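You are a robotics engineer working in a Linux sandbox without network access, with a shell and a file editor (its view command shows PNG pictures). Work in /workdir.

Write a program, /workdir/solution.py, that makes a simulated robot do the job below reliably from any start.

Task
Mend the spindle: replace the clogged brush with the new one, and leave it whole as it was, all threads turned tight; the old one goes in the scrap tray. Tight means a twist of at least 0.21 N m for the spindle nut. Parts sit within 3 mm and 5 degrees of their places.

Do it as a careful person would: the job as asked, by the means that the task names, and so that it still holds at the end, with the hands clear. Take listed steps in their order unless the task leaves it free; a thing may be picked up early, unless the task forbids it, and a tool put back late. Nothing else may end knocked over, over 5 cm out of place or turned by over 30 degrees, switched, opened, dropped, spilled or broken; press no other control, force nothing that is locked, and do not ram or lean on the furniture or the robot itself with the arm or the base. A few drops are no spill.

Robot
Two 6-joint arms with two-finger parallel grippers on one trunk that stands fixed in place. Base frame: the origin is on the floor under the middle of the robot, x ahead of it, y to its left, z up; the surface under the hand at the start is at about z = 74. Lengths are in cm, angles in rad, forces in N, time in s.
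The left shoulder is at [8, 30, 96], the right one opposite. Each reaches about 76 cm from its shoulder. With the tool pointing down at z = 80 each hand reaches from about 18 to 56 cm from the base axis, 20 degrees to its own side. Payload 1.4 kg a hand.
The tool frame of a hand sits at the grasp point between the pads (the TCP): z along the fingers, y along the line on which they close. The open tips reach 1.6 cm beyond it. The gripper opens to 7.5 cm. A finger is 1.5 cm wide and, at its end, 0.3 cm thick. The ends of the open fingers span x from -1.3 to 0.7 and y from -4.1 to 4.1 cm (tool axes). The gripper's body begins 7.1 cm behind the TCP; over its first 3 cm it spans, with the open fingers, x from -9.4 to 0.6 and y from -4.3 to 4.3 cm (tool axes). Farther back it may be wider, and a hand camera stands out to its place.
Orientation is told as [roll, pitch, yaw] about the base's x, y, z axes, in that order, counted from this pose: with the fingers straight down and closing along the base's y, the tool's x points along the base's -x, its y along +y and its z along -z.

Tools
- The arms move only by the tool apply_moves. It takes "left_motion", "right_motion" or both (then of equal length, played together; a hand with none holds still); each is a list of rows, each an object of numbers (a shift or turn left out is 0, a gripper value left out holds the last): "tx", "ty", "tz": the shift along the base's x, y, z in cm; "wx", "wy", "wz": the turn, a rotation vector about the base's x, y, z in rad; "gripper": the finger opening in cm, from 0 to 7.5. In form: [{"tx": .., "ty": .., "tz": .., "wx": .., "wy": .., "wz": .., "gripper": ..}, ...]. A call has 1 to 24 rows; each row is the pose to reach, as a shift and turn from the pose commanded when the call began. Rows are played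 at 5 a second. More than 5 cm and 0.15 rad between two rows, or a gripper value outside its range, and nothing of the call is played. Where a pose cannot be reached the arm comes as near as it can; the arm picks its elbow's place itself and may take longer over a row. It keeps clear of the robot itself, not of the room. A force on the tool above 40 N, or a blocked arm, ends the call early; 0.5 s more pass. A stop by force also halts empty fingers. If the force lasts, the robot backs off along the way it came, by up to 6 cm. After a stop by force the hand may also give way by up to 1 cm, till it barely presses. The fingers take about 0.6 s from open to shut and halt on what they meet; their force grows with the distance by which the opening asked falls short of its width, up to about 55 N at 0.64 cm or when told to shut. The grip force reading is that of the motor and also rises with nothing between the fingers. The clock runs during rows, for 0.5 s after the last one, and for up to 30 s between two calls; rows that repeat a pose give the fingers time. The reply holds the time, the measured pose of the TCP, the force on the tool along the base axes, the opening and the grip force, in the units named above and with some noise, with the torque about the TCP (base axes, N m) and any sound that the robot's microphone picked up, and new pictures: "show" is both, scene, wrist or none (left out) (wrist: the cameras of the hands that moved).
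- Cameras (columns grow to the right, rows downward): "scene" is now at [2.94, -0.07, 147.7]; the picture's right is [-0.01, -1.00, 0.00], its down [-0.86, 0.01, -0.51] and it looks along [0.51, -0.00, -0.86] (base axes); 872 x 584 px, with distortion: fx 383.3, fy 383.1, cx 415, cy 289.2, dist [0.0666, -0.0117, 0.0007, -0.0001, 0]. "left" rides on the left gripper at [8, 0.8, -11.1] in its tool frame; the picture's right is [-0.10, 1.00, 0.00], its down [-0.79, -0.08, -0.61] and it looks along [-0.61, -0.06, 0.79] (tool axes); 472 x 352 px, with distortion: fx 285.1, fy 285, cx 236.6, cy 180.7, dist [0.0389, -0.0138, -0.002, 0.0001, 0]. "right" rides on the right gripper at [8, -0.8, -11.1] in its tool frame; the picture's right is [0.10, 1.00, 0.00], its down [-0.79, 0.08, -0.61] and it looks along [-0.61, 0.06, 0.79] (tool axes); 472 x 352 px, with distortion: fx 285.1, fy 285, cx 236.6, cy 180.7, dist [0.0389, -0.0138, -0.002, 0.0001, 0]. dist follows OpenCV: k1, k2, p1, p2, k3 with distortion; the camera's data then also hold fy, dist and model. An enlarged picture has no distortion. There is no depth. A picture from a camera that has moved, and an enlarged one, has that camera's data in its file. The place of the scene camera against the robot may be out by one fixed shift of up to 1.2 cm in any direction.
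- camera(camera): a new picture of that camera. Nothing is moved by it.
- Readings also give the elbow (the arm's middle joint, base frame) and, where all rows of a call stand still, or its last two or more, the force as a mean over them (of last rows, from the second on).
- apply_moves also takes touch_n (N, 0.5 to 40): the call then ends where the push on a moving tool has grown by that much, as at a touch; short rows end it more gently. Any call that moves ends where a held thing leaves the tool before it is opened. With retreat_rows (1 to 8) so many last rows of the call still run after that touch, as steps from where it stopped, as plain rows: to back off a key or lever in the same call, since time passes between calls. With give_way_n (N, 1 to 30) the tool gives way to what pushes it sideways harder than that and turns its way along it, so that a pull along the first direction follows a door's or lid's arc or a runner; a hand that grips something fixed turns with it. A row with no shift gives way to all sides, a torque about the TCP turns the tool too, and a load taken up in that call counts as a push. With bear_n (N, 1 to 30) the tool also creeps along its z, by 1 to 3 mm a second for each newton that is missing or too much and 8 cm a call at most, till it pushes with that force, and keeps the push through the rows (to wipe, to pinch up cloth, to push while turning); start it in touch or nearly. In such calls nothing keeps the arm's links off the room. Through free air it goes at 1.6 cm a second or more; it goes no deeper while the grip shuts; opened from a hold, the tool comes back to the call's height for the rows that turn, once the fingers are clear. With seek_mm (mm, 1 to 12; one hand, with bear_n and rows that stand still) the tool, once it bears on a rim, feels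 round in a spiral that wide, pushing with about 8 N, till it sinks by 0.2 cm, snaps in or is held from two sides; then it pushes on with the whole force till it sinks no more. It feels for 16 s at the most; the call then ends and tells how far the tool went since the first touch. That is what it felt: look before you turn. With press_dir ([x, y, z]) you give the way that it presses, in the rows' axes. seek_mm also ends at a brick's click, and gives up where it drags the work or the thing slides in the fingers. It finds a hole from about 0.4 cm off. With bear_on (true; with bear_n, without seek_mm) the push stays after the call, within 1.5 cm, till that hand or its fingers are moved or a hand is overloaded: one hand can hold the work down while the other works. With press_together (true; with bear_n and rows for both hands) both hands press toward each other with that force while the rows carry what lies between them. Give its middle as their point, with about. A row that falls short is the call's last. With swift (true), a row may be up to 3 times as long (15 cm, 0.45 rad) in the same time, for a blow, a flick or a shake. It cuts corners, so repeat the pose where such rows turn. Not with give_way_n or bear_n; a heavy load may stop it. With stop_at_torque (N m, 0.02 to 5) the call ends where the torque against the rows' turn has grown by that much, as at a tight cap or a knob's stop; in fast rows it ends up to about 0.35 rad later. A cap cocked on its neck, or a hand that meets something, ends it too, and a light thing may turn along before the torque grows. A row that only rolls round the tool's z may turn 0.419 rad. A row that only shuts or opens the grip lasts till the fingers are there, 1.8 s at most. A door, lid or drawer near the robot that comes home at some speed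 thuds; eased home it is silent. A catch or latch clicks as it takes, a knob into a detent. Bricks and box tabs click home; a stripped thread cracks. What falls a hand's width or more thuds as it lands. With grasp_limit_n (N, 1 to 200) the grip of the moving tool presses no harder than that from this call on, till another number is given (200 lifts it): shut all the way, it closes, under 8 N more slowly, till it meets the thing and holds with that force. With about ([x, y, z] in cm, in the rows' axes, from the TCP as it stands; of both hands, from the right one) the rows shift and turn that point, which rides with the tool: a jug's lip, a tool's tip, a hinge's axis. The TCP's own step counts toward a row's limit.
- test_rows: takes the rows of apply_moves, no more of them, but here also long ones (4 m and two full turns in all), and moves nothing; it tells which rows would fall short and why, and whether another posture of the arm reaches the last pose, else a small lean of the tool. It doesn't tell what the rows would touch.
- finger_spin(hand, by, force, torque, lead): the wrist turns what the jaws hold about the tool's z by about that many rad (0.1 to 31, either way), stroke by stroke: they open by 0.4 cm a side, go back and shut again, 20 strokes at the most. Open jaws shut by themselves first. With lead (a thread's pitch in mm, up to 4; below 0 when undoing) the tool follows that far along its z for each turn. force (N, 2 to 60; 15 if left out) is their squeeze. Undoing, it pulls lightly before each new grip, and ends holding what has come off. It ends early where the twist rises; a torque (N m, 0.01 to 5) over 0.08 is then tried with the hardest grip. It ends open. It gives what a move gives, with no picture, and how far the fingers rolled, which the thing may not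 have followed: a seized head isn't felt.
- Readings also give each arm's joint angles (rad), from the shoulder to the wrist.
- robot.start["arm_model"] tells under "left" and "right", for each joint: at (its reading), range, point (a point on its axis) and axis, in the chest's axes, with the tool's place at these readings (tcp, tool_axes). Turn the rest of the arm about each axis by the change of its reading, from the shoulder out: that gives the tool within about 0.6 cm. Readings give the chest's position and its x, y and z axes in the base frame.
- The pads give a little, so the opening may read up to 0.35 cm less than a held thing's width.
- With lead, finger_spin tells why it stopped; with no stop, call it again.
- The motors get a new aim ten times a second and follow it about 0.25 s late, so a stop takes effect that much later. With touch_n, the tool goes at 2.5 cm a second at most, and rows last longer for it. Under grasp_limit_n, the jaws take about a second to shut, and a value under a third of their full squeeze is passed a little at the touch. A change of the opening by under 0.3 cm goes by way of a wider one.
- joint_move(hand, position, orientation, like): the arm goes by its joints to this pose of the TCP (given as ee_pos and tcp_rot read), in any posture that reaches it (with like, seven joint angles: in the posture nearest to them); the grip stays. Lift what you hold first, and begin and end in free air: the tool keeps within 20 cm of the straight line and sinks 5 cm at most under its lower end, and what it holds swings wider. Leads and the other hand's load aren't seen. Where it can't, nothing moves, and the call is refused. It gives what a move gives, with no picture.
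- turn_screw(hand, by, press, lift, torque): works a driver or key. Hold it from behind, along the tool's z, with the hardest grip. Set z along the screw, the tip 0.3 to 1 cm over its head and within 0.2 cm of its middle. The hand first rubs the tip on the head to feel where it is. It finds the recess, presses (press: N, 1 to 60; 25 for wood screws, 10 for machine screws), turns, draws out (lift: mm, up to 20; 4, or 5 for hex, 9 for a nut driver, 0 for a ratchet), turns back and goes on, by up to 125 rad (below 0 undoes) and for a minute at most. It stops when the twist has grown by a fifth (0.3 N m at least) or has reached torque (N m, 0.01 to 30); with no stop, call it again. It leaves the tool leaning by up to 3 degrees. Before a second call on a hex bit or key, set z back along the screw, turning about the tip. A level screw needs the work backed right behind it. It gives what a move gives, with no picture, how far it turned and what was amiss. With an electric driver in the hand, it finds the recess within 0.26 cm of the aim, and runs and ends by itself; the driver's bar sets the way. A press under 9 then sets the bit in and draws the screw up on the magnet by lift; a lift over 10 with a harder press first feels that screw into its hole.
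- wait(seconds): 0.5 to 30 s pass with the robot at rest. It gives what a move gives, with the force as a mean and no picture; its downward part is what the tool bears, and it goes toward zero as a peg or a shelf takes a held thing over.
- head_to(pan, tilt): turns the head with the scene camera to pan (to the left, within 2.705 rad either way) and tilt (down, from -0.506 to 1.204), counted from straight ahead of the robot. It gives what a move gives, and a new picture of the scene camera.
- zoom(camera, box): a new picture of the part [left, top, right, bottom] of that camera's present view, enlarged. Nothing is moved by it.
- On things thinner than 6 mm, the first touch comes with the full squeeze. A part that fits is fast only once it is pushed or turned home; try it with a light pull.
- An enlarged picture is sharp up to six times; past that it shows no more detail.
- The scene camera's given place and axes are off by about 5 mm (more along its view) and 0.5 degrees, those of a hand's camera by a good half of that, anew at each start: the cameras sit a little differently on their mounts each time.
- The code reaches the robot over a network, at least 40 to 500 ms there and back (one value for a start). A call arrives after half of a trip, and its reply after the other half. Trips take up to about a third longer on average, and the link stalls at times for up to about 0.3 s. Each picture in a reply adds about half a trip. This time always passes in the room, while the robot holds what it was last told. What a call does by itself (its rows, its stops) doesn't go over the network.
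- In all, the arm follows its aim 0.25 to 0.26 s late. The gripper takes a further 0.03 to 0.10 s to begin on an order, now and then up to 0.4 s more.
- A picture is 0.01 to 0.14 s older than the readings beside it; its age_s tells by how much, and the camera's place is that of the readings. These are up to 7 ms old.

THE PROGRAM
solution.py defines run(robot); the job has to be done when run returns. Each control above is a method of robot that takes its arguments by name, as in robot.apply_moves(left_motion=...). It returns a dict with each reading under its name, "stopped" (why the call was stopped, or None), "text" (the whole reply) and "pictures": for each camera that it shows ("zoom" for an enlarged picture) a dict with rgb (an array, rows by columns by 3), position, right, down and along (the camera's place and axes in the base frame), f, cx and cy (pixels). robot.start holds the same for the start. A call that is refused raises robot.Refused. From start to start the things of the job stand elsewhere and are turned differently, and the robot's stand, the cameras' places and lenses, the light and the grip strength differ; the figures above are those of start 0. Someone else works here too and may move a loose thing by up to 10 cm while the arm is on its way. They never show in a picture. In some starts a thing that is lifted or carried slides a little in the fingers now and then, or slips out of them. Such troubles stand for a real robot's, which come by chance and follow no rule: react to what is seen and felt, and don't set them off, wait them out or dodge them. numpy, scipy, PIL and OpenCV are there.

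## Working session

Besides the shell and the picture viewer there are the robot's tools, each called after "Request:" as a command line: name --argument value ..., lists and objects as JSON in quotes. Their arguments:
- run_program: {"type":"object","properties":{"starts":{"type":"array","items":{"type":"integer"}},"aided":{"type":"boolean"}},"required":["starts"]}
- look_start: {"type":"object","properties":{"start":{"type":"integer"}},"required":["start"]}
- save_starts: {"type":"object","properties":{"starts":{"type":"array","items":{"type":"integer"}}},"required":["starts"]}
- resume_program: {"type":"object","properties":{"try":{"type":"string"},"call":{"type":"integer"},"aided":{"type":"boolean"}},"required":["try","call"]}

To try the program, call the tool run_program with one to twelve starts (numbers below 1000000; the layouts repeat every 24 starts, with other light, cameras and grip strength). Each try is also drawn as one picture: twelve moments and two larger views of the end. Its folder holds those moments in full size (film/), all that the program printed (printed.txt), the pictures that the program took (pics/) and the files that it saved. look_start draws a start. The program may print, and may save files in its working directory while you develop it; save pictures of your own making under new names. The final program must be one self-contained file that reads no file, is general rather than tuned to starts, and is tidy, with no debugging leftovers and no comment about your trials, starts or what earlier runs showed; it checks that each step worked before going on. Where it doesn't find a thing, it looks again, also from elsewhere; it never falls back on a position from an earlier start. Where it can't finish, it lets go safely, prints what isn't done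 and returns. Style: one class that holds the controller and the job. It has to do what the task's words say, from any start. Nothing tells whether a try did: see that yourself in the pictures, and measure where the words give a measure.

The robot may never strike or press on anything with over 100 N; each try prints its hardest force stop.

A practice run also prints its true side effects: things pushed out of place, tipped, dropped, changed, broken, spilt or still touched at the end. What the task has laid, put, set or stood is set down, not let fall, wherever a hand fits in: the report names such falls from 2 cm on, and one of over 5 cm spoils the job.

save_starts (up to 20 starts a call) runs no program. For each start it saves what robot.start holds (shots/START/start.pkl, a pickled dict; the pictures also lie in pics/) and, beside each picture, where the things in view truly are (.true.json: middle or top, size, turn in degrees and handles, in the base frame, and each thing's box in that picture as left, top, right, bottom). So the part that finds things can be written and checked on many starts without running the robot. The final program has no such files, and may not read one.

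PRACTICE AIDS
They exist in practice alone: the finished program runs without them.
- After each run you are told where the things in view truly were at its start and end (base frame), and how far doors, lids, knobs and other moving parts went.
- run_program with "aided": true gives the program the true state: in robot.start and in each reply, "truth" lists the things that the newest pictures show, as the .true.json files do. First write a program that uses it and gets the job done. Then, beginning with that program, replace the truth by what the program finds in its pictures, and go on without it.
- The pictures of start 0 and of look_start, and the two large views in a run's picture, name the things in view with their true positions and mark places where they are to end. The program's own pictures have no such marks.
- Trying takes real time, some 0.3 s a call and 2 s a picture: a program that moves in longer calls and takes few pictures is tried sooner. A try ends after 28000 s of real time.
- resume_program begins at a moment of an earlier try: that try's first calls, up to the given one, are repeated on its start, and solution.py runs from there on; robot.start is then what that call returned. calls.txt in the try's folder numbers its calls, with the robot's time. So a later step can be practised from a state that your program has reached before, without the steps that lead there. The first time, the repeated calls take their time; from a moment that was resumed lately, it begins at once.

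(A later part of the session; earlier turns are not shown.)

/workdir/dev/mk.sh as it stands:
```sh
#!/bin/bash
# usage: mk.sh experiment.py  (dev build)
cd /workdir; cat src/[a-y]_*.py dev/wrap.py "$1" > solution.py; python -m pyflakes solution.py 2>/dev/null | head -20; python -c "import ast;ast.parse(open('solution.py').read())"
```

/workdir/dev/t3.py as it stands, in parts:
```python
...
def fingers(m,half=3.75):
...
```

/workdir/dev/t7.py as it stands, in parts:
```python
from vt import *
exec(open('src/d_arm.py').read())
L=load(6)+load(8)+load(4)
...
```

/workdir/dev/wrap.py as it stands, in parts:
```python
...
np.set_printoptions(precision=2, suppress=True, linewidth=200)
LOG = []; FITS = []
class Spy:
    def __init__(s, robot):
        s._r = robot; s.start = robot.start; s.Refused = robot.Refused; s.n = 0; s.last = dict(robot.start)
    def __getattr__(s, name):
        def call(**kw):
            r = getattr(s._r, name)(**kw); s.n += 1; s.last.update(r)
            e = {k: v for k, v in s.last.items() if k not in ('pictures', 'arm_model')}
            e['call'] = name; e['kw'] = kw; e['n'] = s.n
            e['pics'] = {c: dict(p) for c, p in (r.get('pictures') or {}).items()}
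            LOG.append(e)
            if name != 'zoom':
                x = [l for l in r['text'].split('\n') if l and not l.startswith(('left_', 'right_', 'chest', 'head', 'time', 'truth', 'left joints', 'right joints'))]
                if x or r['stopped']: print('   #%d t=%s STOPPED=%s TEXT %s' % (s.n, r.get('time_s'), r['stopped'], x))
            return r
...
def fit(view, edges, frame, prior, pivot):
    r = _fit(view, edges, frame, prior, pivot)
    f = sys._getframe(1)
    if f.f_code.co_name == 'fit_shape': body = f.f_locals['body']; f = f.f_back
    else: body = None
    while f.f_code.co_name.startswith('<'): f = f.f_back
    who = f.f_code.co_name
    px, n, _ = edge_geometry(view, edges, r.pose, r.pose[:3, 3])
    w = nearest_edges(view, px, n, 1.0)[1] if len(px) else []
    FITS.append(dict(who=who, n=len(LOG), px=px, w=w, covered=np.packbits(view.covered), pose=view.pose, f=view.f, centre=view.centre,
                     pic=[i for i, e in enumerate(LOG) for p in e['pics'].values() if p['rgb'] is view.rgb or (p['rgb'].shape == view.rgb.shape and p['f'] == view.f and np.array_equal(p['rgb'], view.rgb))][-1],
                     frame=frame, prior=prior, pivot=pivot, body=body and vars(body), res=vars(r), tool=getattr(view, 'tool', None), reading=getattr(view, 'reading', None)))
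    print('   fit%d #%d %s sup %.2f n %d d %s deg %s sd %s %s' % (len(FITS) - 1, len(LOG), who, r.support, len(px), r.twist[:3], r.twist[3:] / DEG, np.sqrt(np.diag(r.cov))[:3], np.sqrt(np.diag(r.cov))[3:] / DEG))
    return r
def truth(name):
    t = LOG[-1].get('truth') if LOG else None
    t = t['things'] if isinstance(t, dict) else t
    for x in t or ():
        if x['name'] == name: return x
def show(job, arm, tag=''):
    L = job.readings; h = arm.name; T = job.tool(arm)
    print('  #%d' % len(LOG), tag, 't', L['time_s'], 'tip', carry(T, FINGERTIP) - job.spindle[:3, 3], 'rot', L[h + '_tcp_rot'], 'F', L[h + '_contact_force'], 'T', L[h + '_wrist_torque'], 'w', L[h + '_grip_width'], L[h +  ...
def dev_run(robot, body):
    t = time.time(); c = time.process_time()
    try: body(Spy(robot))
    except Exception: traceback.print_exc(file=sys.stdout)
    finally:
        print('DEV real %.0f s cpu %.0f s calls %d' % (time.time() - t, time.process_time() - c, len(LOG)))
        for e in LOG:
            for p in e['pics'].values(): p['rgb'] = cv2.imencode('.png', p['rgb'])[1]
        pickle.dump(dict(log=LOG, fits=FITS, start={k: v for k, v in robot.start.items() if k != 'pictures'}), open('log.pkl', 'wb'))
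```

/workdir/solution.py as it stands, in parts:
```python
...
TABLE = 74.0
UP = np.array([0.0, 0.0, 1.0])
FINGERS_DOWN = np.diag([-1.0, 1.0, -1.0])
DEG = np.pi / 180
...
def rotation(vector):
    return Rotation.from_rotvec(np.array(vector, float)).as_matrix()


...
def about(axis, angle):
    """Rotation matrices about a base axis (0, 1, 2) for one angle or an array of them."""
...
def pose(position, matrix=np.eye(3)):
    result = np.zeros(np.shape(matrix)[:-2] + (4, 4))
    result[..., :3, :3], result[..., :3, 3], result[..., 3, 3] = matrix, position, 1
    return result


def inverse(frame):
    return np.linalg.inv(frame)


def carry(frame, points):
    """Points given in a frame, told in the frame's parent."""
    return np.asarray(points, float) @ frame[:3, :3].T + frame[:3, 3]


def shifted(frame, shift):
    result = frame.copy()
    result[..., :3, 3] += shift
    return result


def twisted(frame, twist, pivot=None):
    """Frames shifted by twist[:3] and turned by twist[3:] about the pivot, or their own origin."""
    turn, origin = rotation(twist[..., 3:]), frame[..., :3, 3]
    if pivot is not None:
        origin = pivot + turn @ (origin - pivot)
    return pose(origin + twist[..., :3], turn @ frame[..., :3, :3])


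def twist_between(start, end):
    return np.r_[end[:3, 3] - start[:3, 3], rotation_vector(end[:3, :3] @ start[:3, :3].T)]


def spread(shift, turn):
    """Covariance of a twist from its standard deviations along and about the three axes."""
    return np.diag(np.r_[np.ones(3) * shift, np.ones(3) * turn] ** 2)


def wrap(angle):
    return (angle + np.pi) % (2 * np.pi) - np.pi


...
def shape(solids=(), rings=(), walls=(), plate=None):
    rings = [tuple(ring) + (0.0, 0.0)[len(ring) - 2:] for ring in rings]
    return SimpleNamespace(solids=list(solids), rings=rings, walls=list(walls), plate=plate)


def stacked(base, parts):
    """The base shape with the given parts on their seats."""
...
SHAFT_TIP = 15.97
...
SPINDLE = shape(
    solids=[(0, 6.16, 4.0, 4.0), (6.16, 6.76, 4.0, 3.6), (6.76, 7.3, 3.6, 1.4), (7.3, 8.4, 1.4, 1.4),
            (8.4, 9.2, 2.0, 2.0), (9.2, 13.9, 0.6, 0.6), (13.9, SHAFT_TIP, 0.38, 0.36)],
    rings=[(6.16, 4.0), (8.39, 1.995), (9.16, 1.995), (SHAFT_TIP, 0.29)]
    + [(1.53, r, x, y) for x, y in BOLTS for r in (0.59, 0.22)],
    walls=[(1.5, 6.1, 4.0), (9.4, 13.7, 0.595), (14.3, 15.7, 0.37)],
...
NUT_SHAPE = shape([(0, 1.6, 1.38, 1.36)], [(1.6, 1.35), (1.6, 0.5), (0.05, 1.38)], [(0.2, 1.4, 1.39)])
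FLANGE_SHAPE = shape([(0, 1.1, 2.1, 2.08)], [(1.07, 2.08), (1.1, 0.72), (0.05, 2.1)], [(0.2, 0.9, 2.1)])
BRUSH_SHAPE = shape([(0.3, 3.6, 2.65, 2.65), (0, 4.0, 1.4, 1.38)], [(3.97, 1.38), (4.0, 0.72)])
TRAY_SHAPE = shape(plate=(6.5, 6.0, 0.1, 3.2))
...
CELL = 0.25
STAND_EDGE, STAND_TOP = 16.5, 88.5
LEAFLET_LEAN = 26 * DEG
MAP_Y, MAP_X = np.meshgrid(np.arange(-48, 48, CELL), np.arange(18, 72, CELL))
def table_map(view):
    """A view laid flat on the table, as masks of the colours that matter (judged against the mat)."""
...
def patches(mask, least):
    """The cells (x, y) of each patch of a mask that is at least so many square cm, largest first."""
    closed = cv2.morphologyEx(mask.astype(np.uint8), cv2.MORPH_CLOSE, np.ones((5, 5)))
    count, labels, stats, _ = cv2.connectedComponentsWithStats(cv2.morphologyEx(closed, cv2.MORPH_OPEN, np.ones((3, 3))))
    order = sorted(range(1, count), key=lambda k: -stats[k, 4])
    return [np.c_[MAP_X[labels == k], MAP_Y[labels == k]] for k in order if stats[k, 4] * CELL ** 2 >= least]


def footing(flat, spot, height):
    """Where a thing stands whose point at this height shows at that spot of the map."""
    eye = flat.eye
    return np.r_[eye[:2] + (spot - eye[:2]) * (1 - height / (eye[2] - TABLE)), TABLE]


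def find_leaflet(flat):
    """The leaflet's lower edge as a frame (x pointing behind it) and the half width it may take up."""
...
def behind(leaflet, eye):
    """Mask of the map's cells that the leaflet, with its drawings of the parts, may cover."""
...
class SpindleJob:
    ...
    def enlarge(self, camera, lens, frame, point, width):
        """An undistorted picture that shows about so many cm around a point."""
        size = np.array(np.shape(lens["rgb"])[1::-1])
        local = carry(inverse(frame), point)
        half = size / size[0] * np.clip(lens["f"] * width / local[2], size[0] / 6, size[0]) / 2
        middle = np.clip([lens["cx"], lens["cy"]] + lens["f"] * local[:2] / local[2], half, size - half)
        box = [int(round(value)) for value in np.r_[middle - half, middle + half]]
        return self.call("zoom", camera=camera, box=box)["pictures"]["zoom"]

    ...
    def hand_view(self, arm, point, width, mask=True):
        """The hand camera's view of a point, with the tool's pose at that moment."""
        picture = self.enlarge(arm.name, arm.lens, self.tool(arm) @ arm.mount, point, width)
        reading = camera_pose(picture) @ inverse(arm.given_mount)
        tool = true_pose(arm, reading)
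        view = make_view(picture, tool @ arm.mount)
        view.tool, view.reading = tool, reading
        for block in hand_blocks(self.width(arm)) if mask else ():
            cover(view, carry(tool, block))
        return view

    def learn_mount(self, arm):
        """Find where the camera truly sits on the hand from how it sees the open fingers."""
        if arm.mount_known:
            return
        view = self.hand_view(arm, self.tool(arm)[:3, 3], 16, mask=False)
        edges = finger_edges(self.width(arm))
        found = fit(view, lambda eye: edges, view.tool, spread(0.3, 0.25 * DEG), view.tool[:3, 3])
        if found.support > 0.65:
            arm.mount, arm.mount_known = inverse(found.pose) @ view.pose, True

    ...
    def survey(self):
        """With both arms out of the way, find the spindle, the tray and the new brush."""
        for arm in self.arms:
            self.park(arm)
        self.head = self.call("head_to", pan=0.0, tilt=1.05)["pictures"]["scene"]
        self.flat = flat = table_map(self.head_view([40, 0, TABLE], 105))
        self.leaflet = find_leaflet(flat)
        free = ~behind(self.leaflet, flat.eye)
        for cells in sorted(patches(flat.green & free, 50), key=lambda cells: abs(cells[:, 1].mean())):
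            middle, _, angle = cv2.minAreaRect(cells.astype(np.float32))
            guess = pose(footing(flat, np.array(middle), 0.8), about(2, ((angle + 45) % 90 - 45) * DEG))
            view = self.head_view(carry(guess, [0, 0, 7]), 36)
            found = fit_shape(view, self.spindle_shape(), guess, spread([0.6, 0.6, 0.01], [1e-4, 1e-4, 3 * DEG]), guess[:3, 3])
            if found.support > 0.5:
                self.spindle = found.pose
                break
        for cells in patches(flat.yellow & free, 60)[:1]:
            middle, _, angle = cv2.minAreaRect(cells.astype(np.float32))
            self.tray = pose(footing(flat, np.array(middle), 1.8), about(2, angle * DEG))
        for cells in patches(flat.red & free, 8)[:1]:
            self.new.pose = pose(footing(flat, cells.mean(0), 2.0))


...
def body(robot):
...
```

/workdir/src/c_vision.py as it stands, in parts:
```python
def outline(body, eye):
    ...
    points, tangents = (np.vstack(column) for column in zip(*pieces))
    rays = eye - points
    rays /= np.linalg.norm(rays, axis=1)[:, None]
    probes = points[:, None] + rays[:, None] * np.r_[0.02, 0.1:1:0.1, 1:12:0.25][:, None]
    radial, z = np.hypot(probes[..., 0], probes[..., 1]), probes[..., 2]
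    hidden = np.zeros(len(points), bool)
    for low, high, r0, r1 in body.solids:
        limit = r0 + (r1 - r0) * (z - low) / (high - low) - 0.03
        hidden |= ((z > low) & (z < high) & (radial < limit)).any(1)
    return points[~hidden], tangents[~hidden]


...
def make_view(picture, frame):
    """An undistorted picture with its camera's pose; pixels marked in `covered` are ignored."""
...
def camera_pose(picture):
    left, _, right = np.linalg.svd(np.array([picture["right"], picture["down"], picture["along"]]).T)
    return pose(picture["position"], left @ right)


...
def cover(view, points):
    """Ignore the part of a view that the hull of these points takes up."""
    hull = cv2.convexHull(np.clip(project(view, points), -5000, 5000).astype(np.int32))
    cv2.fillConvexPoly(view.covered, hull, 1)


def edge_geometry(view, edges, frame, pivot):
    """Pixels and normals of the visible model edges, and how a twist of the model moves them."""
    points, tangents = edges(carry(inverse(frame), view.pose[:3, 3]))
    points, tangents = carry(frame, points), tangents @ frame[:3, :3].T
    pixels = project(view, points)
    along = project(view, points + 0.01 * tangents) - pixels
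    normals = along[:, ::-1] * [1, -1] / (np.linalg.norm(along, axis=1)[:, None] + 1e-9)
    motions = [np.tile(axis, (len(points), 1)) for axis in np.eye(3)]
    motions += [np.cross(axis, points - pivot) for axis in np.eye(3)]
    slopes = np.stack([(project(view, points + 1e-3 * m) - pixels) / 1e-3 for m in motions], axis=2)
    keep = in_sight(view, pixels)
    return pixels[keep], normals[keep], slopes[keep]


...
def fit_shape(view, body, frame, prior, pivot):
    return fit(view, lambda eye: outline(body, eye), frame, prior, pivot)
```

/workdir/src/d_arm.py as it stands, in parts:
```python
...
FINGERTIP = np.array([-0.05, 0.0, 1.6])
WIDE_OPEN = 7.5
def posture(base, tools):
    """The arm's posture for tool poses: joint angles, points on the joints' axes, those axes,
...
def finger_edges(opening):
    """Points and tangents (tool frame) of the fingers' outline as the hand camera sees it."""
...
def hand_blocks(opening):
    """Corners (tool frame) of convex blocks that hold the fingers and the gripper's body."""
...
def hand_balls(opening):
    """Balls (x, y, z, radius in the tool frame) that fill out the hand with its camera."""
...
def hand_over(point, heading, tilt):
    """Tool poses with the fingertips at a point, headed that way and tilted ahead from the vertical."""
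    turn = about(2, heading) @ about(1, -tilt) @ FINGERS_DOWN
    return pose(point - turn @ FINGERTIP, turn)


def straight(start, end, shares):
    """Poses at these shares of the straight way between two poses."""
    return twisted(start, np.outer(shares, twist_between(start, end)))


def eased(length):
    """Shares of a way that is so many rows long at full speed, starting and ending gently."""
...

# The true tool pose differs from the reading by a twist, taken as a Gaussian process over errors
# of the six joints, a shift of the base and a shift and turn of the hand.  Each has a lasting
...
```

```bash
cd /workdir && python - <<'EOF'
s=open('src/d_arm.py').read()
s=s[:s.index('# The true tool pose differs')]+'''# The true tool pose differs from its reading by a twist, taken as a Gaussian process.  Its sources
# are offsets of the six joints, a shift of the base, and a shift and turn of the hand; each has a
# lasting share and one that changes with the posture.
LASTING = np.r_[[0.7 * DEG] * 3, [2.8 * DEG] * 3, [1.0] * 3, [0.1] * 3, [0.3 * DEG] * 3] ** 2
BY_POSTURE = np.r_[[0.05 * DEG] * 6, [0.1] * 3, [0.0] * 3, [0.15 * DEG] * 3] ** 2


def error_sources(arm, readings):
    """For tool readings: how each source of error twists the tool, and the joint angles."""
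    joints = posture(arm.base, readings)
    effect = np.zeros(readings.shape[:-2] + (6, 15))
    lever = readings[..., None, :3, 3] - joints.points
    effect[..., :3, :6] = np.swapaxes(np.cross(joints.axes, lever), -1, -2)
    effect[..., 3:, :6] = np.swapaxes(joints.axes, -1, -2)
    effect[..., :3, 6:9] = np.eye(3)
    effect[..., :3, 9:12] = effect[..., 3:, 12:] = readings[..., :3, :3]
    return SimpleNamespace(effect=effect, angles=joints.angles)


def error_covariance(here, known):
    """Covariance (... x 6 x 6n) of the error at some readings with that at n others."""
    apart = ((here.angles[..., None, :] - known.angles) ** 2).sum(-1)
    variance = LASTING + BY_POSTURE * np.exp(-apart / 2)[..., None]
    sources = (variance[..., None, :] * known.effect).reshape(apart.shape[:-1] + (-1, 15))
    return here.effect @ np.swapaxes(sources, -1, -2)


def expected_error(arm, readings):
    if not arm.sightings:
        return np.zeros(readings.shape[:-2] + (6,))
    return error_covariance(error_sources(arm, readings), arm.known) @ arm.weights


def error_doubt(arm, reading):
    """Covariance of the error that is left at one reading."""
    here = error_sources(arm, reading)
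    doubt = here.effect * (LASTING + BY_POSTURE) @ here.effect.T
    if arm.sightings:
        link = error_covariance(here, arm.known)
        doubt = doubt - link @ arm.gain @ link.T
    return (doubt + doubt.T) / 2


def add_sighting(arm, reading, firmness, evidence):
    """Take in a measured error twist, given as its information matrix and vector."""
    arm.sightings.append((reading, firmness, evidence))
    readings, matrices, vectors = zip(*arm.sightings)
    arm.known, firm = error_sources(arm, np.array(readings)), block_diag(*matrices)
    joint = error_covariance(arm.known, arm.known).reshape(firm.shape)
    solved = np.linalg.inv(np.eye(len(firm)) + firm @ joint)
    arm.gain, arm.weights = solved @ firm, solved @ np.concatenate(vectors)


def true_pose(arm, readings):
    return twisted(readings, expected_error(arm, readings))


def reading_for(arm, tools):
    readings = tools
    for _ in range(3):
        readings = twisted(tools, -expected_error(arm, readings))
    return readings
'''
open('src/d_arm.py','w').write(s)

s=open('src/c_vision.py').read()
s=s.replace("hidden |= ((z > low) & (z < high) & (radial < limit)).any(1)","hidden |= ((z > low) & (z < high) & (radial < limit)).any(1)")
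s=s.replace('''def edge_geometry(view''','''def cylinder(frame, radius, low, high):
    """Points around both ends of a cylinder on a frame's z axis."""
    rim = about(2, np.arange(16) * np.pi / 8) @ [radius, 0, 0]
    return carry(frame, np.vstack([rim + [0, 0, low], rim + [0, 0, high]]))


def without(view, *hulls):
    """A copy of a view in which these hulls of points are ignored too."""
    view = SimpleNamespace(**{**vars(view), "covered": view.covered.copy()})
    for points in hulls:
        cover(view, points)
    return view


def edge_geometry(view''')
open('src/c_vision.py','w').write(s)
EOF
cat > src/f_control.py <<'EOF'


# ---------------------------------------------------------------------------- the job

PITCH, THREAD_LENGTH = 0.125, 0.75
TIGHT_ENOUGH, TIGHTEN_TO = 0.33, 0.45
FULL_GRIP = 200
TRAY_FLOOR = 0.4


class Setback(Exception):
    """A step did not work as planned; the job looks around and carries on from what it sees."""


def part(name, body, width, height, seat, hold_at, place="spindle"):
    """A part that the fingertips hold hold_at above its underside; its seat is on the spindle."""
    return SimpleNamespace(name=name, shape=body, width=width, height=height, seat=seat, hold_at=hold_at,
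                           opening=min(WIDE_OPEN, width + 2.6), place=place, pose=None)


class SpindleJob:
    def __init__(self, robot):
        self.robot = robot
        self.readings = dict(robot.start)
        self.arms = [self.describe_arm(name) for name in ("left", "right")]
        self.nut = part("spindle nut", NUT_SHAPE, 2.75, 1.6, 14.3, 0.55)
        self.flange = part("clamp flange", FLANGE_SHAPE, 4.1, 1.1, 13.2, 0.4)
        self.old = part("clogged brush", BRUSH_SHAPE, 5.43, 4.0, 9.2, 1.2)
        self.new = part("new brush", BRUSH_SHAPE, 5.43, 4.0, 9.2, 1.2, place="table")
        self.parts = [self.nut, self.flange, self.old, self.new]
        self.spindle = self.tray = self.leaflet = self.flat = self.head = None
        self.tight = False

    # ------------------------------------------------------------------------ moving

    def describe_arm(self, name):
        points = np.array(self.readings["arm_model"][name]["point"]) + self.readings["chest position"]
        arm = SimpleNamespace(name=name, base=np.r_[points[0, :2], points[1, 2]], sightings=[],
                              held=None, grip=None, mount_known=False, lens=self.readings["pictures"][name])
        arm.aim = self.reading(arm)
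        arm.mount = arm.given_mount = inverse(arm.aim) @ camera_pose(arm.lens)
        return arm

    def call(self, control, **arguments):
        reply = getattr(self.robot, control)(**arguments)
        self.readings.update(reply)
        return reply

    def reading(self, arm):
        roll, pitch, yaw = self.readings[arm.name + "_tcp_rot"]
        turn = about(2, yaw) @ about(1, pitch) @ about(0, roll) @ FINGERS_DOWN
        return pose(self.readings[arm.name + "_ee_pos"], turn)

    def tool(self, arm):
        return true_pose(arm, self.reading(arm))

    def width(self, arm):
        return self.readings[arm.name + "_grip_width"]

    def twist_felt(self, arm):
        """The torque about the vertical that the hand feels, positive when it is held back tightening."""
        return self.readings[arm.name + "_wrist_torque"][2]

    def play(self, arm, readings, opening=None, **options):
        """Move from the arm's last aim through these readings, one a row.  Tells why it stopped, if it did."""
        size = int(np.ceil(len(readings) / np.ceil(len(readings) / 24)))
        for first in range(0, len(readings), size):
            batch = readings[first:first + size]
            rows = [dict(zip(("tx", "ty", "tz", "wx", "wy", "wz"), map(float, twist_between(arm.aim, row))))
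                    for row in batch]
            if opening is not None:
                rows[0]["gripper"] = float(opening)
            stopped = self.call("apply_moves", **{arm.name + "_motion": rows}, **options)["stopped"]
            arm.aim = self.reading(arm) if stopped else batch[-1]
            if stopped:
                return stopped
        return None

    def glide(self, arm, *tools, pace=3.0, rest=0, **options):
        """Move straight from pose to pose at pace cm a row, then stand still for some rows."""
        arm.aim = self.reading(arm)
        rows = [arm.aim]
        for tool in tools:
            goal = reading_for(arm, tool)
            twist = twist_between(rows[-1], goal)
            length = max(np.linalg.norm(twist[:3]) / pace, np.linalg.norm(twist[3:]) / 0.14)
            rows += list(straight(rows[-1], goal, eased(length)))
        return self.play(arm, rows[1:] + rows[-1:] * rest, **options)

    def nudge(self, arm, shift, pace=0.5, rest=2, **options):
        """Shift the arm's aim, keeping whatever load it has."""
        shares = eased(np.linalg.norm(shift) / pace)
        rows = [shifted(arm.aim, share * np.asarray(shift)) for share in shares]
        return self.play(arm, rows + rows[-1:] * rest, **options)

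    def settle(self, arm, tool, within=0.12, tries=4):
        """Work the soft, sticking joints up to a pose."""
        for _ in range(tries):
            miss = twist_between(self.tool(arm), tool)
            if max(np.linalg.norm(miss[:2]), abs(miss[2]) / 1.5, 6 * np.linalg.norm(miss[3:])) < within:
                break
            if self.glide(arm, tool, pace=1.0, rest=2):
                raise Setback("the hand met something")

    def open_hand(self, arm, opening):
        self.play(arm, [arm.aim] * 2, opening)
        arm.held = None

    def shut_hand(self, arm, thing, force):
        self.play(arm, [arm.aim] * 3, 0, grasp_limit_n=force)
        if not self.feels(arm, thing):
            raise Setback(f"the fingers did not shut on the {thing.name}")

    def feels(self, arm, thing):
        return -0.45 < self.width(arm) - thing.width < 0.3

    def gaps(self, tools, balls, taking=None):
        """Least distance of balls that ride on the tool from each thing in the room."""
        points = balls[:, :3] @ np.swapaxes(tools[..., :3, :3], -1, -2) + tools[..., None, :3, 3]
        height = points[..., 2] - TABLE

        def post(frame, radius, top):
            return np.maximum(np.linalg.norm(points[..., :2] - frame[:2, 3], axis=-1) - radius, height - top)

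        def box(frame, body):
            return (abs(carry(inverse(frame), points)[..., :2]) - body.plate[:2]).max(-1)

        others = [each for each in self.parts if each is not taking]
        column = [(4.0, 6.8), (2.0, 9.2), (0.6, SHAFT_TIP)]
        column += [(each.width / 2, each.seat + each.height) for each in others if each.place == "spindle"]
        gaps = [np.maximum(points[..., 0] - STAND_EDGE, points[..., 2] - STAND_TOP),
                np.maximum(box(self.spindle, SPINDLE), height - 1.6),
                np.min([post(self.spindle, *level) for level in column], axis=0)]
        gaps += [post(each.pose, each.width / 2, each.pose[2, 3] - TABLE + each.height)
                 for each in others if each.place in ("table", "tray") and each.pose is not None]
        if self.tray is not None:
            gaps.append(np.maximum(abs(box(self.tray, TRAY_SHAPE) + 0.15) - 0.15, height - 3.2))
        if self.leaflet is not None:
            local = carry(inverse(self.leaflet.pose), points)
            face = height * np.sin(LEAFLET_LEAN) - (local[..., 0] + 0.7) * np.cos(LEAFLET_LEAN)
            gaps.append(np.max([face, height - 27, abs(local[..., 1]) - self.leaflet.half], axis=0))
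        return np.stack([(gap - balls[:, 3]).min(-1) for gap in gaps], axis=-1)

    def slack(self, arm, tools):
        return posture(arm.base, reading_for(arm, tools)).slack

    def travel(self, arm, goal, opening=None, rest=0):
        """Go to a pose by the best of a family of ways that lead up, across and down."""
        start, balls = self.tool(arm), hand_balls(max(self.width(arm), opening or 0))
        if arm.held:
            underside = cylinder(arm.grip, arm.held.width / 2 - 0.5, 0.5, 0.5)[:16:2]
            underside = np.vstack([underside, underside.mean(0)])
            balls = np.vstack([balls, np.c_[underside, np.full(len(underside), 0.5)]])
        ends = np.array([start, goal])
        least_gap = min(0.5, self.gaps(ends, balls).min() - 0.2)
        least_slack = min(0.0, self.slack(arm, ends).min() - 0.01)

        def raised(tool, height, pull):
            back = (arm.base - tool[:3, 3]) * [1, 1, 0]
            return shifted(tool, UP * max(0, height - tool[2, 3]) + pull * back / np.linalg.norm(back))

        ways = [[goal]] + [[raised(start, height, pulls[0]), raised(goal, height, pulls[1]), goal]
                           for height in TABLE + np.array([8, 12, 16, 19, 22, 25])
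                           for pulls in ((0, 0), (0, 5), (5, 0), (5, 5), (0, 12), (12, 0), (12, 12))]
        best, lowest = None, np.inf
        for way in ways:
            legs = list(zip([start] + way, way))
            lengths = np.array([np.linalg.norm(b[:3, 3] - a[:3, 3]) for a, b in legs])
            if lengths.sum() > lowest:
                continue
            tools = np.concatenate([straight(a, b, np.arange(1, count + 1) / count)
                                    for (a, b), count in zip(legs, 1 + np.ceil(lengths / 1.2))])
            gaps = self.gaps(tools, balls)
            cost = lengths.sum() + 2 * (np.maximum(0, 2.5 - gaps) ** 2).sum()
            if cost < lowest and gaps.min() > least_gap and self.slack(arm, tools[::3]).min() > least_slack:
                best, lowest = way, cost
        if best is None:
            raise Setback("there is no clear way for the hand")
        way = [tool for tool, after in zip(best, best[1:]) if not np.allclose(tool, after, atol=0.01)
               and not np.allclose(tool, start, atol=0.01)] + [goal]
        stopped = self.glide(arm, *way, pace=2.5 if arm.held else 3.5, rest=rest, opening=opening)
        if stopped:
            raise Setback(f"the hand was stopped on its way ({stopped})")

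    def park(self, arm):
        heading = np.sign(arm.base[1]) * 30 * DEG
        goal = hand_over(arm.base + about(2, heading) @ [23, 0, 0], heading, 10 * DEG)
        if np.linalg.norm(self.tool(arm)[:3, 3] - goal[:3, 3]) < 4:
            return
        if self.spindle is None:
            self.glide(arm, goal, pace=4.0)
        else:
            self.travel(arm, goal)
EOF
cat > src/g_seeing.py <<'EOF'

    # ------------------------------------------------------------------------ seeing

    def enlarge(self, camera, lens, frame, point, width):
        """An undistorted picture that shows about so many cm around a point."""
        size = np.array(np.shape(lens["rgb"])[1::-1])
        local = carry(inverse(frame), point)
        half = size / size[0] * np.clip(lens["f"] * width / local[2], size[0] / 6, size[0]) / 2
        middle = np.clip([lens["cx"], lens["cy"]] + lens["f"] * local[:2] / local[2], half, size - half)
        box = [int(round(value)) for value in np.r_[middle - half, middle + half]]
        return self.call("zoom", camera=camera, box=box)["pictures"]["zoom"]

    def head_view(self, point, width):
        picture = self.enlarge("scene", self.head, camera_pose(self.head), point, width)
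        return make_view(picture, camera_pose(picture))

    def hand_view(self, arm, point, width, mask=True):
        """The hand camera's view of a point, with the tool's pose at that moment."""
        picture = self.enlarge(arm.name, arm.lens, self.tool(arm) @ arm.mount, point, width)
        reading = camera_pose(picture) @ inverse(arm.given_mount)
        tool = true_pose(arm, reading)
        view = make_view(picture, tool @ arm.mount)
        view.tool, view.reading = tool, reading
        for block in hand_blocks(self.width(arm)) if mask else ():
            cover(view, carry(tool, block))
        return view

    def learn_mount(self, arm):
        """Find where the camera truly sits on the hand from how it sees the open fingers."""
        if arm.mount_known:
            return
        view = self.hand_view(arm, self.tool(arm)[:3, 3], 16, mask=False)
        edges = finger_edges(self.width(arm))
        found = fit(view, lambda eye: edges, view.tool, spread(0.3, 0.25 * DEG), view.tool[:3, 3])
        if found.support > 0.65:
            arm.mount, arm.mount_known = inverse(found.pose) @ view.pose, True

    def shaft_point(self, height):
        return carry(self.spindle, [0, 0, height])

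    def spindle_shape(self, but=None):
        return stacked(SPINDLE, [each for each in self.parts if each.place == "spindle" and each is not but])

    def sight_spindle(self, arm, view, but=None):
        """Correct the arm's readings by where its camera sees the spindle.  Gives the fit, if any."""
        error, prior = expected_error(arm, view.reading), error_doubt(arm, view.reading) + spread(0.1, 0.4 * DEG)
        found = fit_shape(view, self.spindle_shape(but), self.spindle, prior, view.tool[:3, 3])
        if found.support < 0.5:
            return None
        firmness = np.linalg.inv(found.cov) - np.linalg.inv(prior)
        measured = twist_between(view.reading, self.spindle @ inverse(found.pose) @ view.tool)
        evidence = np.linalg.inv(found.cov) @ (measured - error) + firmness @ error
        soften = np.linalg.inv(np.eye(6) + firmness @ spread(0.03, 0.08 * DEG))
        add_sighting(arm, view.reading, soften @ firmness, soften @ evidence)
        return found

    def heading_to(self, arm, point):
        return float(np.arctan2(point[1] - arm.base[1], point[0] - arm.base[0]))

    def ready(self, arm):
        """Have the other arm out of the way, and this one's errors known from looks at the spindle."""
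        for other in self.arms:
            if other is not arm:
                self.park(other)
        looks = [(0, 22, 9, 21), (-55, 16, 6, 19), (55, 16, 6, 19), (0, 35, 12, 14), (-30, 30, 10, 18), (30, 30, 10, 18)]
        ahead = self.heading_to(arm, self.spindle[:3, 3])
        for aside, tilt, back, height in looks:
            if len(arm.sightings) >= 3:
                return
            heading = ahead + aside * DEG
            goal = hand_over(self.shaft_point(height) - about(2, heading) @ [back, 0, 0], heading, tilt * DEG)
            while self.slack(arm, goal) < 0.05 and np.linalg.norm(goal[:2, 3] - arm.base[:2]) > 30:
                goal = shifted(goal, about(2, ahead) @ [-1, 0, 0])
            if self.slack(arm, goal) > 0 and self.gaps(goal, hand_balls(WIDE_OPEN)).min() > 2:
                self.travel(arm, goal, WIDE_OPEN, rest=2)
                self.learn_mount(arm)
                if arm.mount_known:
                    self.sight_spindle(arm, self.hand_view(arm, self.shaft_point(9), 40))
        if len(arm.sightings) < 2:
            raise Setback(f"the {arm.name} hand's camera did not find the spindle")

    def find_loose(self, arm, thing):
        """Find a standing part under the open hand."""
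        view = self.hand_view(arm, carry(thing.pose, [0, 0, thing.height / 2]), thing.width + 7)
        found = fit_shape(view, thing.shape, thing.pose, spread([0.6, 0.6, 0.12], 0.5 * DEG), thing.pose[:3, 3])
        if found.support < 0.55:
            raise Setback(f"the {thing.name} is not where it was")
        thing.pose = pose(found.pose[:3, 3])

    def find_tray(self, arm):
        view = self.hand_view(arm, self.tray[:3, 3], 28)
        view = without(view, cylinder(view.tool @ arm.grip, arm.held.width / 2 + 0.3, 0, arm.held.height))
        prior = spread([0.7, 0.7, 0.15], [0.3 * DEG, 0.3 * DEG, 3 * DEG])
        found = max((fit_shape(view, TRAY_SHAPE, self.tray @ pose([0, 0, 0], about(2, turn)), prior, self.tray[:3, 3])
                     for turn in (0, np.pi / 2)), key=lambda each: each.support)
        if found.support < 0.5:
            raise Setback("the scrap tray is not where it was")
        self.tray = pose(found.pose[:3, 3], about(2, np.arctan2(found.pose[1, 0], found.pose[0, 0])))

    def inspect_grip(self, arm):
        """See how the held part lies between the fingers."""
        thing = arm.held
        if not self.feels(arm, thing):
            raise Setback(f"the {thing.name} has left the fingers")
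        view = self.hand_view(arm, carry(self.tool(arm) @ arm.grip, [0, 0, thing.height / 2]), thing.width + 5)
        axes = block_diag(view.tool[:3, :3], view.tool[:3, :3])
        prior = axes @ spread([0.25, 0.06, 0.25], [1 * DEG, 4 * DEG, 1 * DEG]) @ axes.T
        found = fit_shape(view, thing.shape, view.tool @ arm.grip, prior, carry(view.tool, FINGERTIP))
        if found.support < 0.45:
            raise Setback(f"the {thing.name} does not lie in the fingers as it should")
        arm.grip = inverse(view.tool) @ found.pose

    def height_over_seat(self, arm, thing, expected=0.0):
        """Look at the spindle and tell how high a part on its shaft is above its seat."""
        view = self.hand_view(arm, self.shaft_point(thing.seat - 1), 17)
        frame = shifted(self.spindle, UP * (thing.seat + expected))
        rest = without(view, cylinder(frame, thing.width / 2 + 0.2, -0.3, thing.height + 0.4))
        seen = self.sight_spindle(arm, rest, but=thing)
        if seen is None:
            raise Setback("the hand's camera did not find the spindle")
        frame = seen.pose @ pose([0, 0, thing.seat + expected])
        found = fit_shape(view, thing.shape, frame, spread([0.02, 0.02, 0.35], 0.7 * DEG), frame[:3, 3])
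        if found.support < 0.45:
            raise Setback(f"the {thing.name} is not seen on the shaft")
        return expected + found.twist[2]

    def survey(self):
        """With both arms out of the way, find the spindle, the tray and the new brush."""
        for arm in self.arms:
            self.park(arm)
        self.head = self.call("head_to", pan=0.0, tilt=1.05)["pictures"]["scene"]
        self.flat = flat = table_map(self.head_view([40, 0, TABLE], 105))
        self.leaflet = find_leaflet(flat)
        free = ~behind(self.leaflet, flat.eye)
        for cells in sorted(patches(flat.green & free, 50), key=lambda cells: abs(cells[:, 1].mean())):
            if self.spindle is not None:
                break
            middle, _, angle = cv2.minAreaRect(cells.astype(np.float32))
            guess = pose(footing(flat, np.array(middle), 0.8), about(2, ((angle + 45) % 90 - 45) * DEG))
            view = self.head_view(carry(guess, [0, 0, 7]), 36)
            found = fit_shape(view, self.spindle_shape(), guess, spread([0.6, 0.6, 0.01], [1e-4, 1e-4, 3 * DEG]), guess[:3, 3])
            if found.support > 0.5:
                self.spindle = found.pose
        for cells in patches(flat.yellow & free, 60)[:1]:
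            middle, _, angle = cv2.minAreaRect(cells.astype(np.float32))
            self.tray = pose(footing(flat, np.array(middle), 1.8), about(2, angle * DEG))
        if self.new.place == "table":
            for cells in patches(flat.red & free, 8)[:1]:
                self.new.pose = pose(footing(flat, cells.mean(0), 2.0))
EOF
cat > src/h_steps.py <<'EOF'

    # ------------------------------------------------------------------------ planning

    def site(self, thing, place, spot=None):
        """Where a part stands at a place, and how far it has to rise from there to be clear."""
        if place == "spindle":
            return SimpleNamespace(point=self.shaft_point(thing.seat), rise=SHAFT_TIP + 0.9 - thing.seat)
        if place == "tray":
            return SimpleNamespace(point=carry(self.tray, [0, 0, TRAY_FLOOR]) if spot is None else spot, rise=5.0)
        return SimpleNamespace(point=spot, rise=thing.height - thing.hold_at + 2.2)

    def site_of(self, thing):
        return self.site(thing, thing.place, None if thing.place == "spindle" else thing.pose[:3, 3])

    def stance(self, arm, thing, grip, site):
        """Cost and tool pose of the best heading for a hand that has a part so in its grip at a site."""
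        aside = np.arange(-90, 91, 10) * DEG
        hand = inverse(grip)
        ahead = self.heading_to(arm, site.point) - np.arctan2(-hand[0, 1], hand[1, 1])
        tools = pose(site.point, about(2, ahead + aside)) @ hand
        column = np.array([shifted(tools, UP * share * site.rise) for share in (0, 0.5, 1)])
        slack = self.slack(arm, column).min(0)
        gaps = self.gaps(column, hand_balls(thing.opening), thing).min(0)
        cost = aside ** 2 + 2 * (np.maximum(0, 1.6 - gaps) ** 2).sum(-1) + 15 * np.maximum(0, 0.15 - slack)
        cost[(slack < 0.02) | (gaps.min(-1) < 0)] = np.inf
        return cost.min(), tools[cost.argmin()]

    def plan(self, thing, *sites, steepest=35):
        """The arm and grip that serve best at all these sites, or None."""
        best = None
        for arm in self.arms:
            for tilt in (12, 16, 20, 25, 30, 35):
                grip = inverse(hand_over(UP * thing.hold_at, 0.0, tilt * DEG))
                cost = ((tilt - 12) / 10) ** 2 + (1.0 if not arm.sightings else 0.0)
                cost += sum(self.stance(arm, thing, grip, site)[0] for site in sites)
                if tilt <= steepest and cost < (best.cost if best else np.inf):
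                    best = SimpleNamespace(cost=cost, arm=arm, grip=grip)
        return best

    def free_spots(self):
        """Spots on the mat with room for a part and the open hand, the handiest first."""
        mat = cv2.morphologyEx(self.flat.mat.astype(np.uint8), cv2.MORPH_CLOSE, np.ones((7, 7)))
        mat[behind(self.leaflet, self.flat.eye)] = 0
        room = CELL * cv2.distanceTransform(np.pad(mat, 1), cv2.DIST_L2, 5)[1:-1, 1:-1]
        for each in self.parts:
            if each.place == "table" and each.pose is not None:
                room = np.minimum(room, np.hypot(MAP_X - each.pose[0, 3], MAP_Y - each.pose[1, 3]) - each.width / 2)
        spots = np.dstack([MAP_X, MAP_Y, 0 * MAP_X + TABLE, room])[::8, ::8].reshape(-1, 4)
        spots = spots[spots[:, 3] > 3.5]
        cost = 0.25 * np.linalg.norm(spots[:, :3] - self.spindle[:3, 3], axis=1) + np.maximum(0, 7.5 - spots[:, 3])
        return spots[np.argsort(cost), :3]

    def way_station(self, thing, onward, steepest):
        """A free spot to which a part can be taken and from which it can go on to the onward site."""
        best = None
        for spot in self.free_spots()[:60]:
            site = self.site(thing, "table", spot)
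            there = self.plan(thing, self.site_of(thing), site)
            further = there and self.plan(thing, site, onward, steepest=steepest)
            if further:
                return there, site
        raise Setback(f"there is no place within reach for the {thing.name}")

    # ------------------------------------------------------------------------ handling

    def reach_for(self, arm, thing, grip):
        """Bring the open fingers around a part, looking at it on the way."""
        self.ready(arm)
        for _ in range(3):
            site = self.site_of(thing)
            cost, tool = self.stance(arm, thing, grip, site)
            if cost == np.inf:
                raise Setback(f"the {thing.name} is out of the {arm.name} hand's reach")
            self.travel(arm, shifted(tool, UP * site.rise), thing.opening, rest=2)
            if thing.place == "spindle":
                height = self.height_over_seat(arm, thing)
                tool = shifted(tool, UP * height)
                break
            self.find_loose(arm, thing)
            shift = thing.pose[:3, 3] - site.point
            tool = shifted(tool, shift)
            if np.linalg.norm(shift) < 1.2:
                break
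        over = tool.copy()
        over[2, 3] = self.tool(arm)[2, 3]
        if self.glide(arm, over, shifted(tool, UP * 0.15), pace=1.2, rest=2):
            raise Setback(f"the hand met something over the {thing.name}")
        self.settle(arm, tool)
        return tool

    def lift(self, arm, thing, standing, rise):
        """With the fingers shut on a part that stands at a point, take it straight up."""
        tool = self.tool(arm)
        arm.held, arm.grip = thing, inverse(tool) @ pose(standing)
        thing.place = "hand"
        stopped = self.glide(arm, shifted(tool, UP * rise), pace=1.0, rest=2)
        if stopped:
            raise Setback(f"the {thing.name} did not come up ({stopped})")
        self.inspect_grip(arm)

    def take(self, arm, thing, grip):
        self.reach_for(arm, thing, grip)
        site = self.site_of(thing)
        self.shut_hand(arm, thing, 30)
        self.lift(arm, thing, site.point, site.rise + 0.2)

    def hover(self, arm, site):
        """Carry the held part to above a site and see how it lies in the fingers."""
        cost, tool = self.stance(arm, arm.held, arm.grip, site)
        if cost == np.inf:
            raise Setback(f"the hand cannot bring the {arm.held.name} to its place")
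        self.travel(arm, shifted(tool, UP * site.rise), rest=2)
        self.inspect_grip(arm)

    def upright_at(self, arm, point):
        """The tool pose, headed as now, that has the held part upright on a point."""
        held = self.tool(arm) @ arm.grip
        return pose(point, rotation(np.cross(held[:3, 2], UP)) @ held[:3, :3]) @ inverse(arm.grip)

    def set_down(self, arm, place, site):
        """Stand the held part on the table or in the tray, let go and rise."""
        thing = arm.held
        self.hover(arm, site)
        if place == "tray":
            self.find_tray(arm)
            site = self.site(thing, "tray")
        tool = self.upright_at(arm, site.point)
        if self.glide(arm, shifted(tool, UP * site.rise), shifted(tool, UP * 0.6), pace=1.2, rest=2):
            raise Setback(f"the {thing.name} met something on its way down")
        self.glide(arm, shifted(tool, UP * -0.35), pace=0.4, rest=2)
        standing = (self.tool(arm) @ arm.grip)[:3, 3]
        if standing[2] > site.point[2] + 0.8:
            raise Setback(f"the {thing.name} did not come down")
        self.open_hand(arm, thing.width + 1.6)
        thing.place, thing.pose = place, pose(np.r_[standing[:2], site.point[2]])
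        self.glide(arm, shifted(self.tool(arm), UP * site.rise), pace=1.5)

    def slide_on(self, arm):
        """Line the held part up with the shaft and slide it down as far as it goes."""
        thing = arm.held
        site = self.site(thing, "spindle")
        stop = thing.seat + (THREAD_LENGTH if thing is self.nut else 0)
        self.hover(arm, site)
        for attempt in range(5):
            view = self.hand_view(arm, self.shaft_point(12), 20)
            view = without(view, cylinder(view.tool @ arm.grip, thing.width / 2 + 0.3, -0.1, thing.height))
            if not self.sight_spindle(arm, view):
                raise Setback("the hand's camera did not find the spindle")
            aside = about(2, attempt * np.pi / 2) @ [0.15 * (attempt > 0), 0, 0]
            tool = self.upright_at(arm, self.shaft_point(SHAFT_TIP) + aside)
            self.settle(arm, shifted(tool, UP * 0.4), within=0.08, tries=6)
            self.nudge(arm, UP * -1.3, pace=0.3)
            depth = SHAFT_TIP - carry(inverse(self.spindle) @ self.tool(arm), arm.grip[:3, 3])[2]
            self.inspect_grip(arm)
            depth = SHAFT_TIP - carry(inverse(self.spindle) @ self.tool(arm), arm.grip[:3, 3])[2]
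            if depth > 0.3:
                break
            self.glide(arm, shifted(tool, UP * 0.9), pace=0.6, rest=2)
            self.inspect_grip(arm)
        else:
            raise Setback(f"the {thing.name} did not go onto the shaft")
        self.glide(arm, shifted(self.upright_at(arm, self.shaft_point(stop)), UP * -0.4), pace=0.6, rest=2)
        left = carry(inverse(self.spindle) @ self.tool(arm), arm.grip[:3, 3])[2] - stop
        if left > 0.5:
            raise Setback(f"the {thing.name} stuck on the shaft")

    def leave_on_shaft(self, arm):
        thing = arm.held
        self.open_hand(arm, thing.opening)
        thing.place = "spindle"
        self.glide(arm, shifted(self.tool(arm), UP * self.site_of(thing).rise), pace=1.5, rest=2)
        if self.height_over_seat(arm, thing) > 0.2:
            raise Setback(f"the {thing.name} is not down on its seat")

    # ------------------------------------------------------------------------ the nut

    def nut_pose(self, rise, heading, tilt):
        return hand_over(self.shaft_point(self.nut.seat + self.nut.hold_at) + np.multiply.outer(rise, UP), heading, tilt)

    def sweep(self, arm):
        """The tilt and the range of headings with which an arm can turn the nut farthest."""
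        ahead, aside = self.heading_to(arm, self.spindle[:3, 3]), np.arange(-80, 81, 5) * DEG
        best = None
        for tilt in np.array([12, 16, 20, 25]) * DEG:
            tools = np.array([self.nut_pose(rise, ahead + aside, tilt) for rise in (0.0, THREAD_LENGTH + 0.5)])
            gaps = self.gaps(tools, hand_balls(4.2), self.nut)
            fine = ((self.slack(arm, tools) > 0.05) & (np.delete(gaps, 2, -1).min(-1) > 1)).all(0)
            runs = np.split(np.arange(len(aside)), np.flatnonzero(~fine))
            run = max((each[fine[each]] for each in runs), key=len)
            merit = len(run) - 15 * tilt
            if len(run) > 6 and (best is None or merit > best.merit):
                best = SimpleNamespace(merit=merit, tilt=tilt, low=ahead + aside[run[0]], high=ahead + aside[run[-1]])
        if best is None:
            raise Setback(f"the {arm.name} hand cannot turn the nut")
        return best

    def hand_heading(self, arm):
        tool = self.tool(arm)
        return float(np.arctan2(-tool[0, 1], tool[1, 1]))

    def swing(self, arm, start, end, rises, tilt, pace, **options):
        """Turn the hand about the shaft from one heading to another, from one rise of the nut to another."""
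        shares = eased(abs(end - start) / pace)
        tools = self.nut_pose(rises[0] + shares * (rises[1] - rises[0]), start + shares * (end - start), tilt)
        rows = list(reading_for(arm, tools))
        return self.play(arm, rows + rows[-1:], swift=pace > 0.14, **options)

    def regrip(self, arm, heading, rise, tilt, force):
        """Let go of the nut, swing round to a heading and take hold again."""
        self.open_hand(arm, self.nut.width + 1.4)
        arm.aim = self.reading(arm)
        now = heading + wrap(self.hand_heading(arm) - heading)
        if abs(now - heading) > 0.1 and self.swing(arm, now, heading, (rise, rise), tilt, 0.33):
            raise Setback("the hand met something at the nut")
        self.settle(arm, self.nut_pose(rise, heading, tilt), within=0.2, tries=3)
        self.shut_hand(arm, self.nut, force)

    def unscrew(self, arm):
        """Turn the nut off its thread and lift it clear of the shaft."""
        self.ready(arm)
        sweep = self.sweep(arm)
        heading = (sweep.low + sweep.high) / 2
        self.travel(arm, self.nut_pose(2.2, heading, sweep.tilt), self.nut.opening, rest=2)
        rise = self.height_over_seat(arm, self.nut, THREAD_LENGTH / 2)
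        self.glide(arm, self.nut_pose(rise + 0.1, heading, sweep.tilt), pace=1.0, rest=1)
        lead = PITCH * (sweep.high - sweep.low) / (2 * np.pi)
        self.tight = False
        for _ in range(6):
            for _ in range(max(1, int(np.ceil((THREAD_LENGTH + 0.02 - rise) / lead)))):
                self.regrip(arm, sweep.low, rise, sweep.tilt, FULL_GRIP if rise < 0.05 else 30)
                if self.swing(arm, sweep.low, sweep.high, (rise, rise + lead), sweep.tilt, 0.28):
                    raise Setback("the hand was stopped while it turned the nut")
                rise += lead
            rise = min(rise, THREAD_LENGTH)
            self.swing(arm, sweep.high, sweep.high, (rise, rise), sweep.tilt, 0.28)
            before = self.tool(arm)
            self.nudge(arm, UP * 0.9, pace=0.3)
            if self.tool(arm)[2, 3] - before[2, 3] > 0.35:
                self.nudge(arm, UP * -0.4, pace=0.3)
                self.regrip(arm, heading, rise, sweep.tilt, 30)
                self.lift(arm, self.nut, self.shaft_point(self.nut.seat + rise), self.site_of(self.nut).rise - rise + 0.2)
                return
            self.nudge(arm, UP * -0.9, pace=0.3)
            self.open_hand(arm, self.nut.opening)
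            rise = self.height_over_seat(arm, self.nut, rise)
        raise Setback("the nut did not come off")

    def screw_down(self, arm):
        """Run the nut down from where it rests on the shaft, and tighten it."""
        sweep = self.sweep(arm)
        lead = PITCH * (sweep.high - sweep.low) / (2 * np.pi)
        self.open_hand(arm, self.nut.opening)
        self.nut.place = "spindle"
        rise = self.height_over_seat(arm, self.nut, THREAD_LENGTH)
        for stroke in range(30):
            self.regrip(arm, sweep.high, rise, sweep.tilt, 30)
            press = 0.3 if rise > THREAD_LENGTH - 0.15 else 0.0
            stopped = self.swing(arm, sweep.high, sweep.low, (rise - press, rise - press - lead), sweep.tilt, 0.28, stop_at_torque=0.2)
            resisted = stopped or self.twist_felt(arm) > 0.22
            rise = max(0.0, rise - lead)
            if resisted or stroke % 4 == 3:
                self.open_hand(arm, self.nut.opening)
                rise = self.height_over_seat(arm, self.nut, rise)
                if resisted and rise < 0.1:
                    break
        else:
            raise Setback("the nut did not run down")
        heading = (sweep.low + sweep.high) / 2 + 0.3
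        self.regrip(arm, heading, 0.0, sweep.tilt, FULL_GRIP)
        most = 0.0
        for _ in range(16):
            self.swing(arm, heading, heading - 0.05, (0, 0), sweep.tilt, 0.05)
            heading -= 0.05
            most = max(most, self.twist_felt(arm))
            if most > TIGHTEN_TO:
                break
        self.tight = most > TIGHT_ENOUGH
        print(f"The nut took a twist of {most:.2f} N m.")
        arm.held = self.nut
        self.leave_on_shaft(arm)

    # ------------------------------------------------------------------------ the steps

    def take_off(self, thing):
        """Take a part off the shaft and stand it on the mat."""
        plan, site = self.way_station(thing, self.site(thing, "spindle"), 20)
        if thing is self.nut:
            self.unscrew(plan.arm)
        else:
            self.take(plan.arm, thing, plan.grip)
        self.set_down(plan.arm, "table", site)

    def bring(self, thing, place):
        """Bring a part to the tray or onto the shaft, or to a spot from which the other arm can."""
        goal, steepest = self.site(thing, place), 35 if place == "tray" else 25
        plan = self.plan(thing, self.site_of(thing), goal, steepest=steepest)
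        if plan is None:
            plan, goal = self.way_station(thing, goal, steepest)
            place = "table"
        self.take(plan.arm, thing, plan.grip)
        if place != "spindle":
            self.set_down(plan.arm, place, goal)
            return
        self.slide_on(plan.arm)
        if thing is self.nut:
            self.screw_down(plan.arm)
        else:
            self.leave_on_shaft(plan.arm)

    def step(self):
        """Do the next thing that is missing.  False when nothing is."""
        if self.old.place == "spindle" and self.nut.place == "spindle":
            self.take_off(self.nut)
        elif self.old.place == "spindle" and self.flange.place == "spindle":
            self.take_off(self.flange)
        elif self.old.place != "tray":
            self.bring(self.old, "tray")
        elif self.new.place != "spindle":
            self.bring(self.new, "spindle")
        elif self.flange.place != "spindle":
            self.bring(self.flange, "spindle")
        elif self.nut.place != "spindle":
            self.bring(self.nut, "spindle")
        else:
            return False
        return True

    def work(self):
        for arm in self.arms:
            self.learn_mount(arm)
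        self.survey()
        while self.step():
            pass
        self.survey()
EOF
python - <<'EOF'
s=open('/workdir/dev/wrap.py').read()
s=s.replace("LOG = []; FITS = []\n","""LOG = []; FITS = []
_DEV = open('dev.txt', 'w'); _print = print
def dprint(*a, **k): _print(*a, file=_DEV, flush=True)
def print(*a, **k): _print(*a); dprint('PRINT', *a)
""")
s=s.replace("if x or r['stopped']: print(","if x or r['stopped']: dprint(").replace("    print('   fit%d","    dprint('   fit%d").replace("    print('  #%d' % len(LOG)","    dprint('  #%d' % len(LOG)")
s=s.replace("except Exception: traceback.print_exc(file=sys.stdout)","except Exception as e: traceback.print_exc(file=_DEV); print('CRASH', repr(e), traceback.format_tb(e.__traceback__)[-1][-200:])")
s+='''
def _trace(name, after=False):
    f = getattr(SpindleJob, name)
    def g(self, *a, **k):
        d = [getattr(x, 'name', x if isinstance(x, (str, int, float)) else '.') for x in a]
        if not after: dprint('#%d t=%s %s %s' % (len(LOG), self.readings['time_s'], name, d))
        r = f(self, *a, **k)
        if after:
            arm = a[0]; extra = ''
            if arm.held is not None and arm.grip is not None:
                H = self.tool(arm) @ arm.grip; extra = ' held %s lean %s' % (H[:3, 3] - self.spindle[:3, 3], H[:2, 2] / DEG)
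                t = truth(arm.held.name)
                if t: extra += ' true %s %s' % (t['centre'], t['tilt'])
            show(self, arm, '%s %s -> %s%s' % (name, d[1:], r if isinstance(r, (float, str)) else '', extra)) if self.spindle is not None else None
        return r
    setattr(SpindleJob, name, g)
for _n in 'survey take_off bring unscrew screw_down slide_on set_down leave_on_shaft take recover'.split():
    if hasattr(SpindleJob, _n): _trace(_n)
for _n in 'glide nudge swing shut_hand inspect_grip height_over_seat'.split(): _trace(_n, True)
'''
open('/workdir/dev/wrap.py','w').write(s)
EOF
cat > dev/full.py <<'EOF'
def run(robot): dev_run(robot, lambda r: SpindleJob(r).work())
EOF
dev/mk.sh dev/full.py; python -m pyflakes solution.py | head
```

```text
python3.13: No module named pyflakes
```

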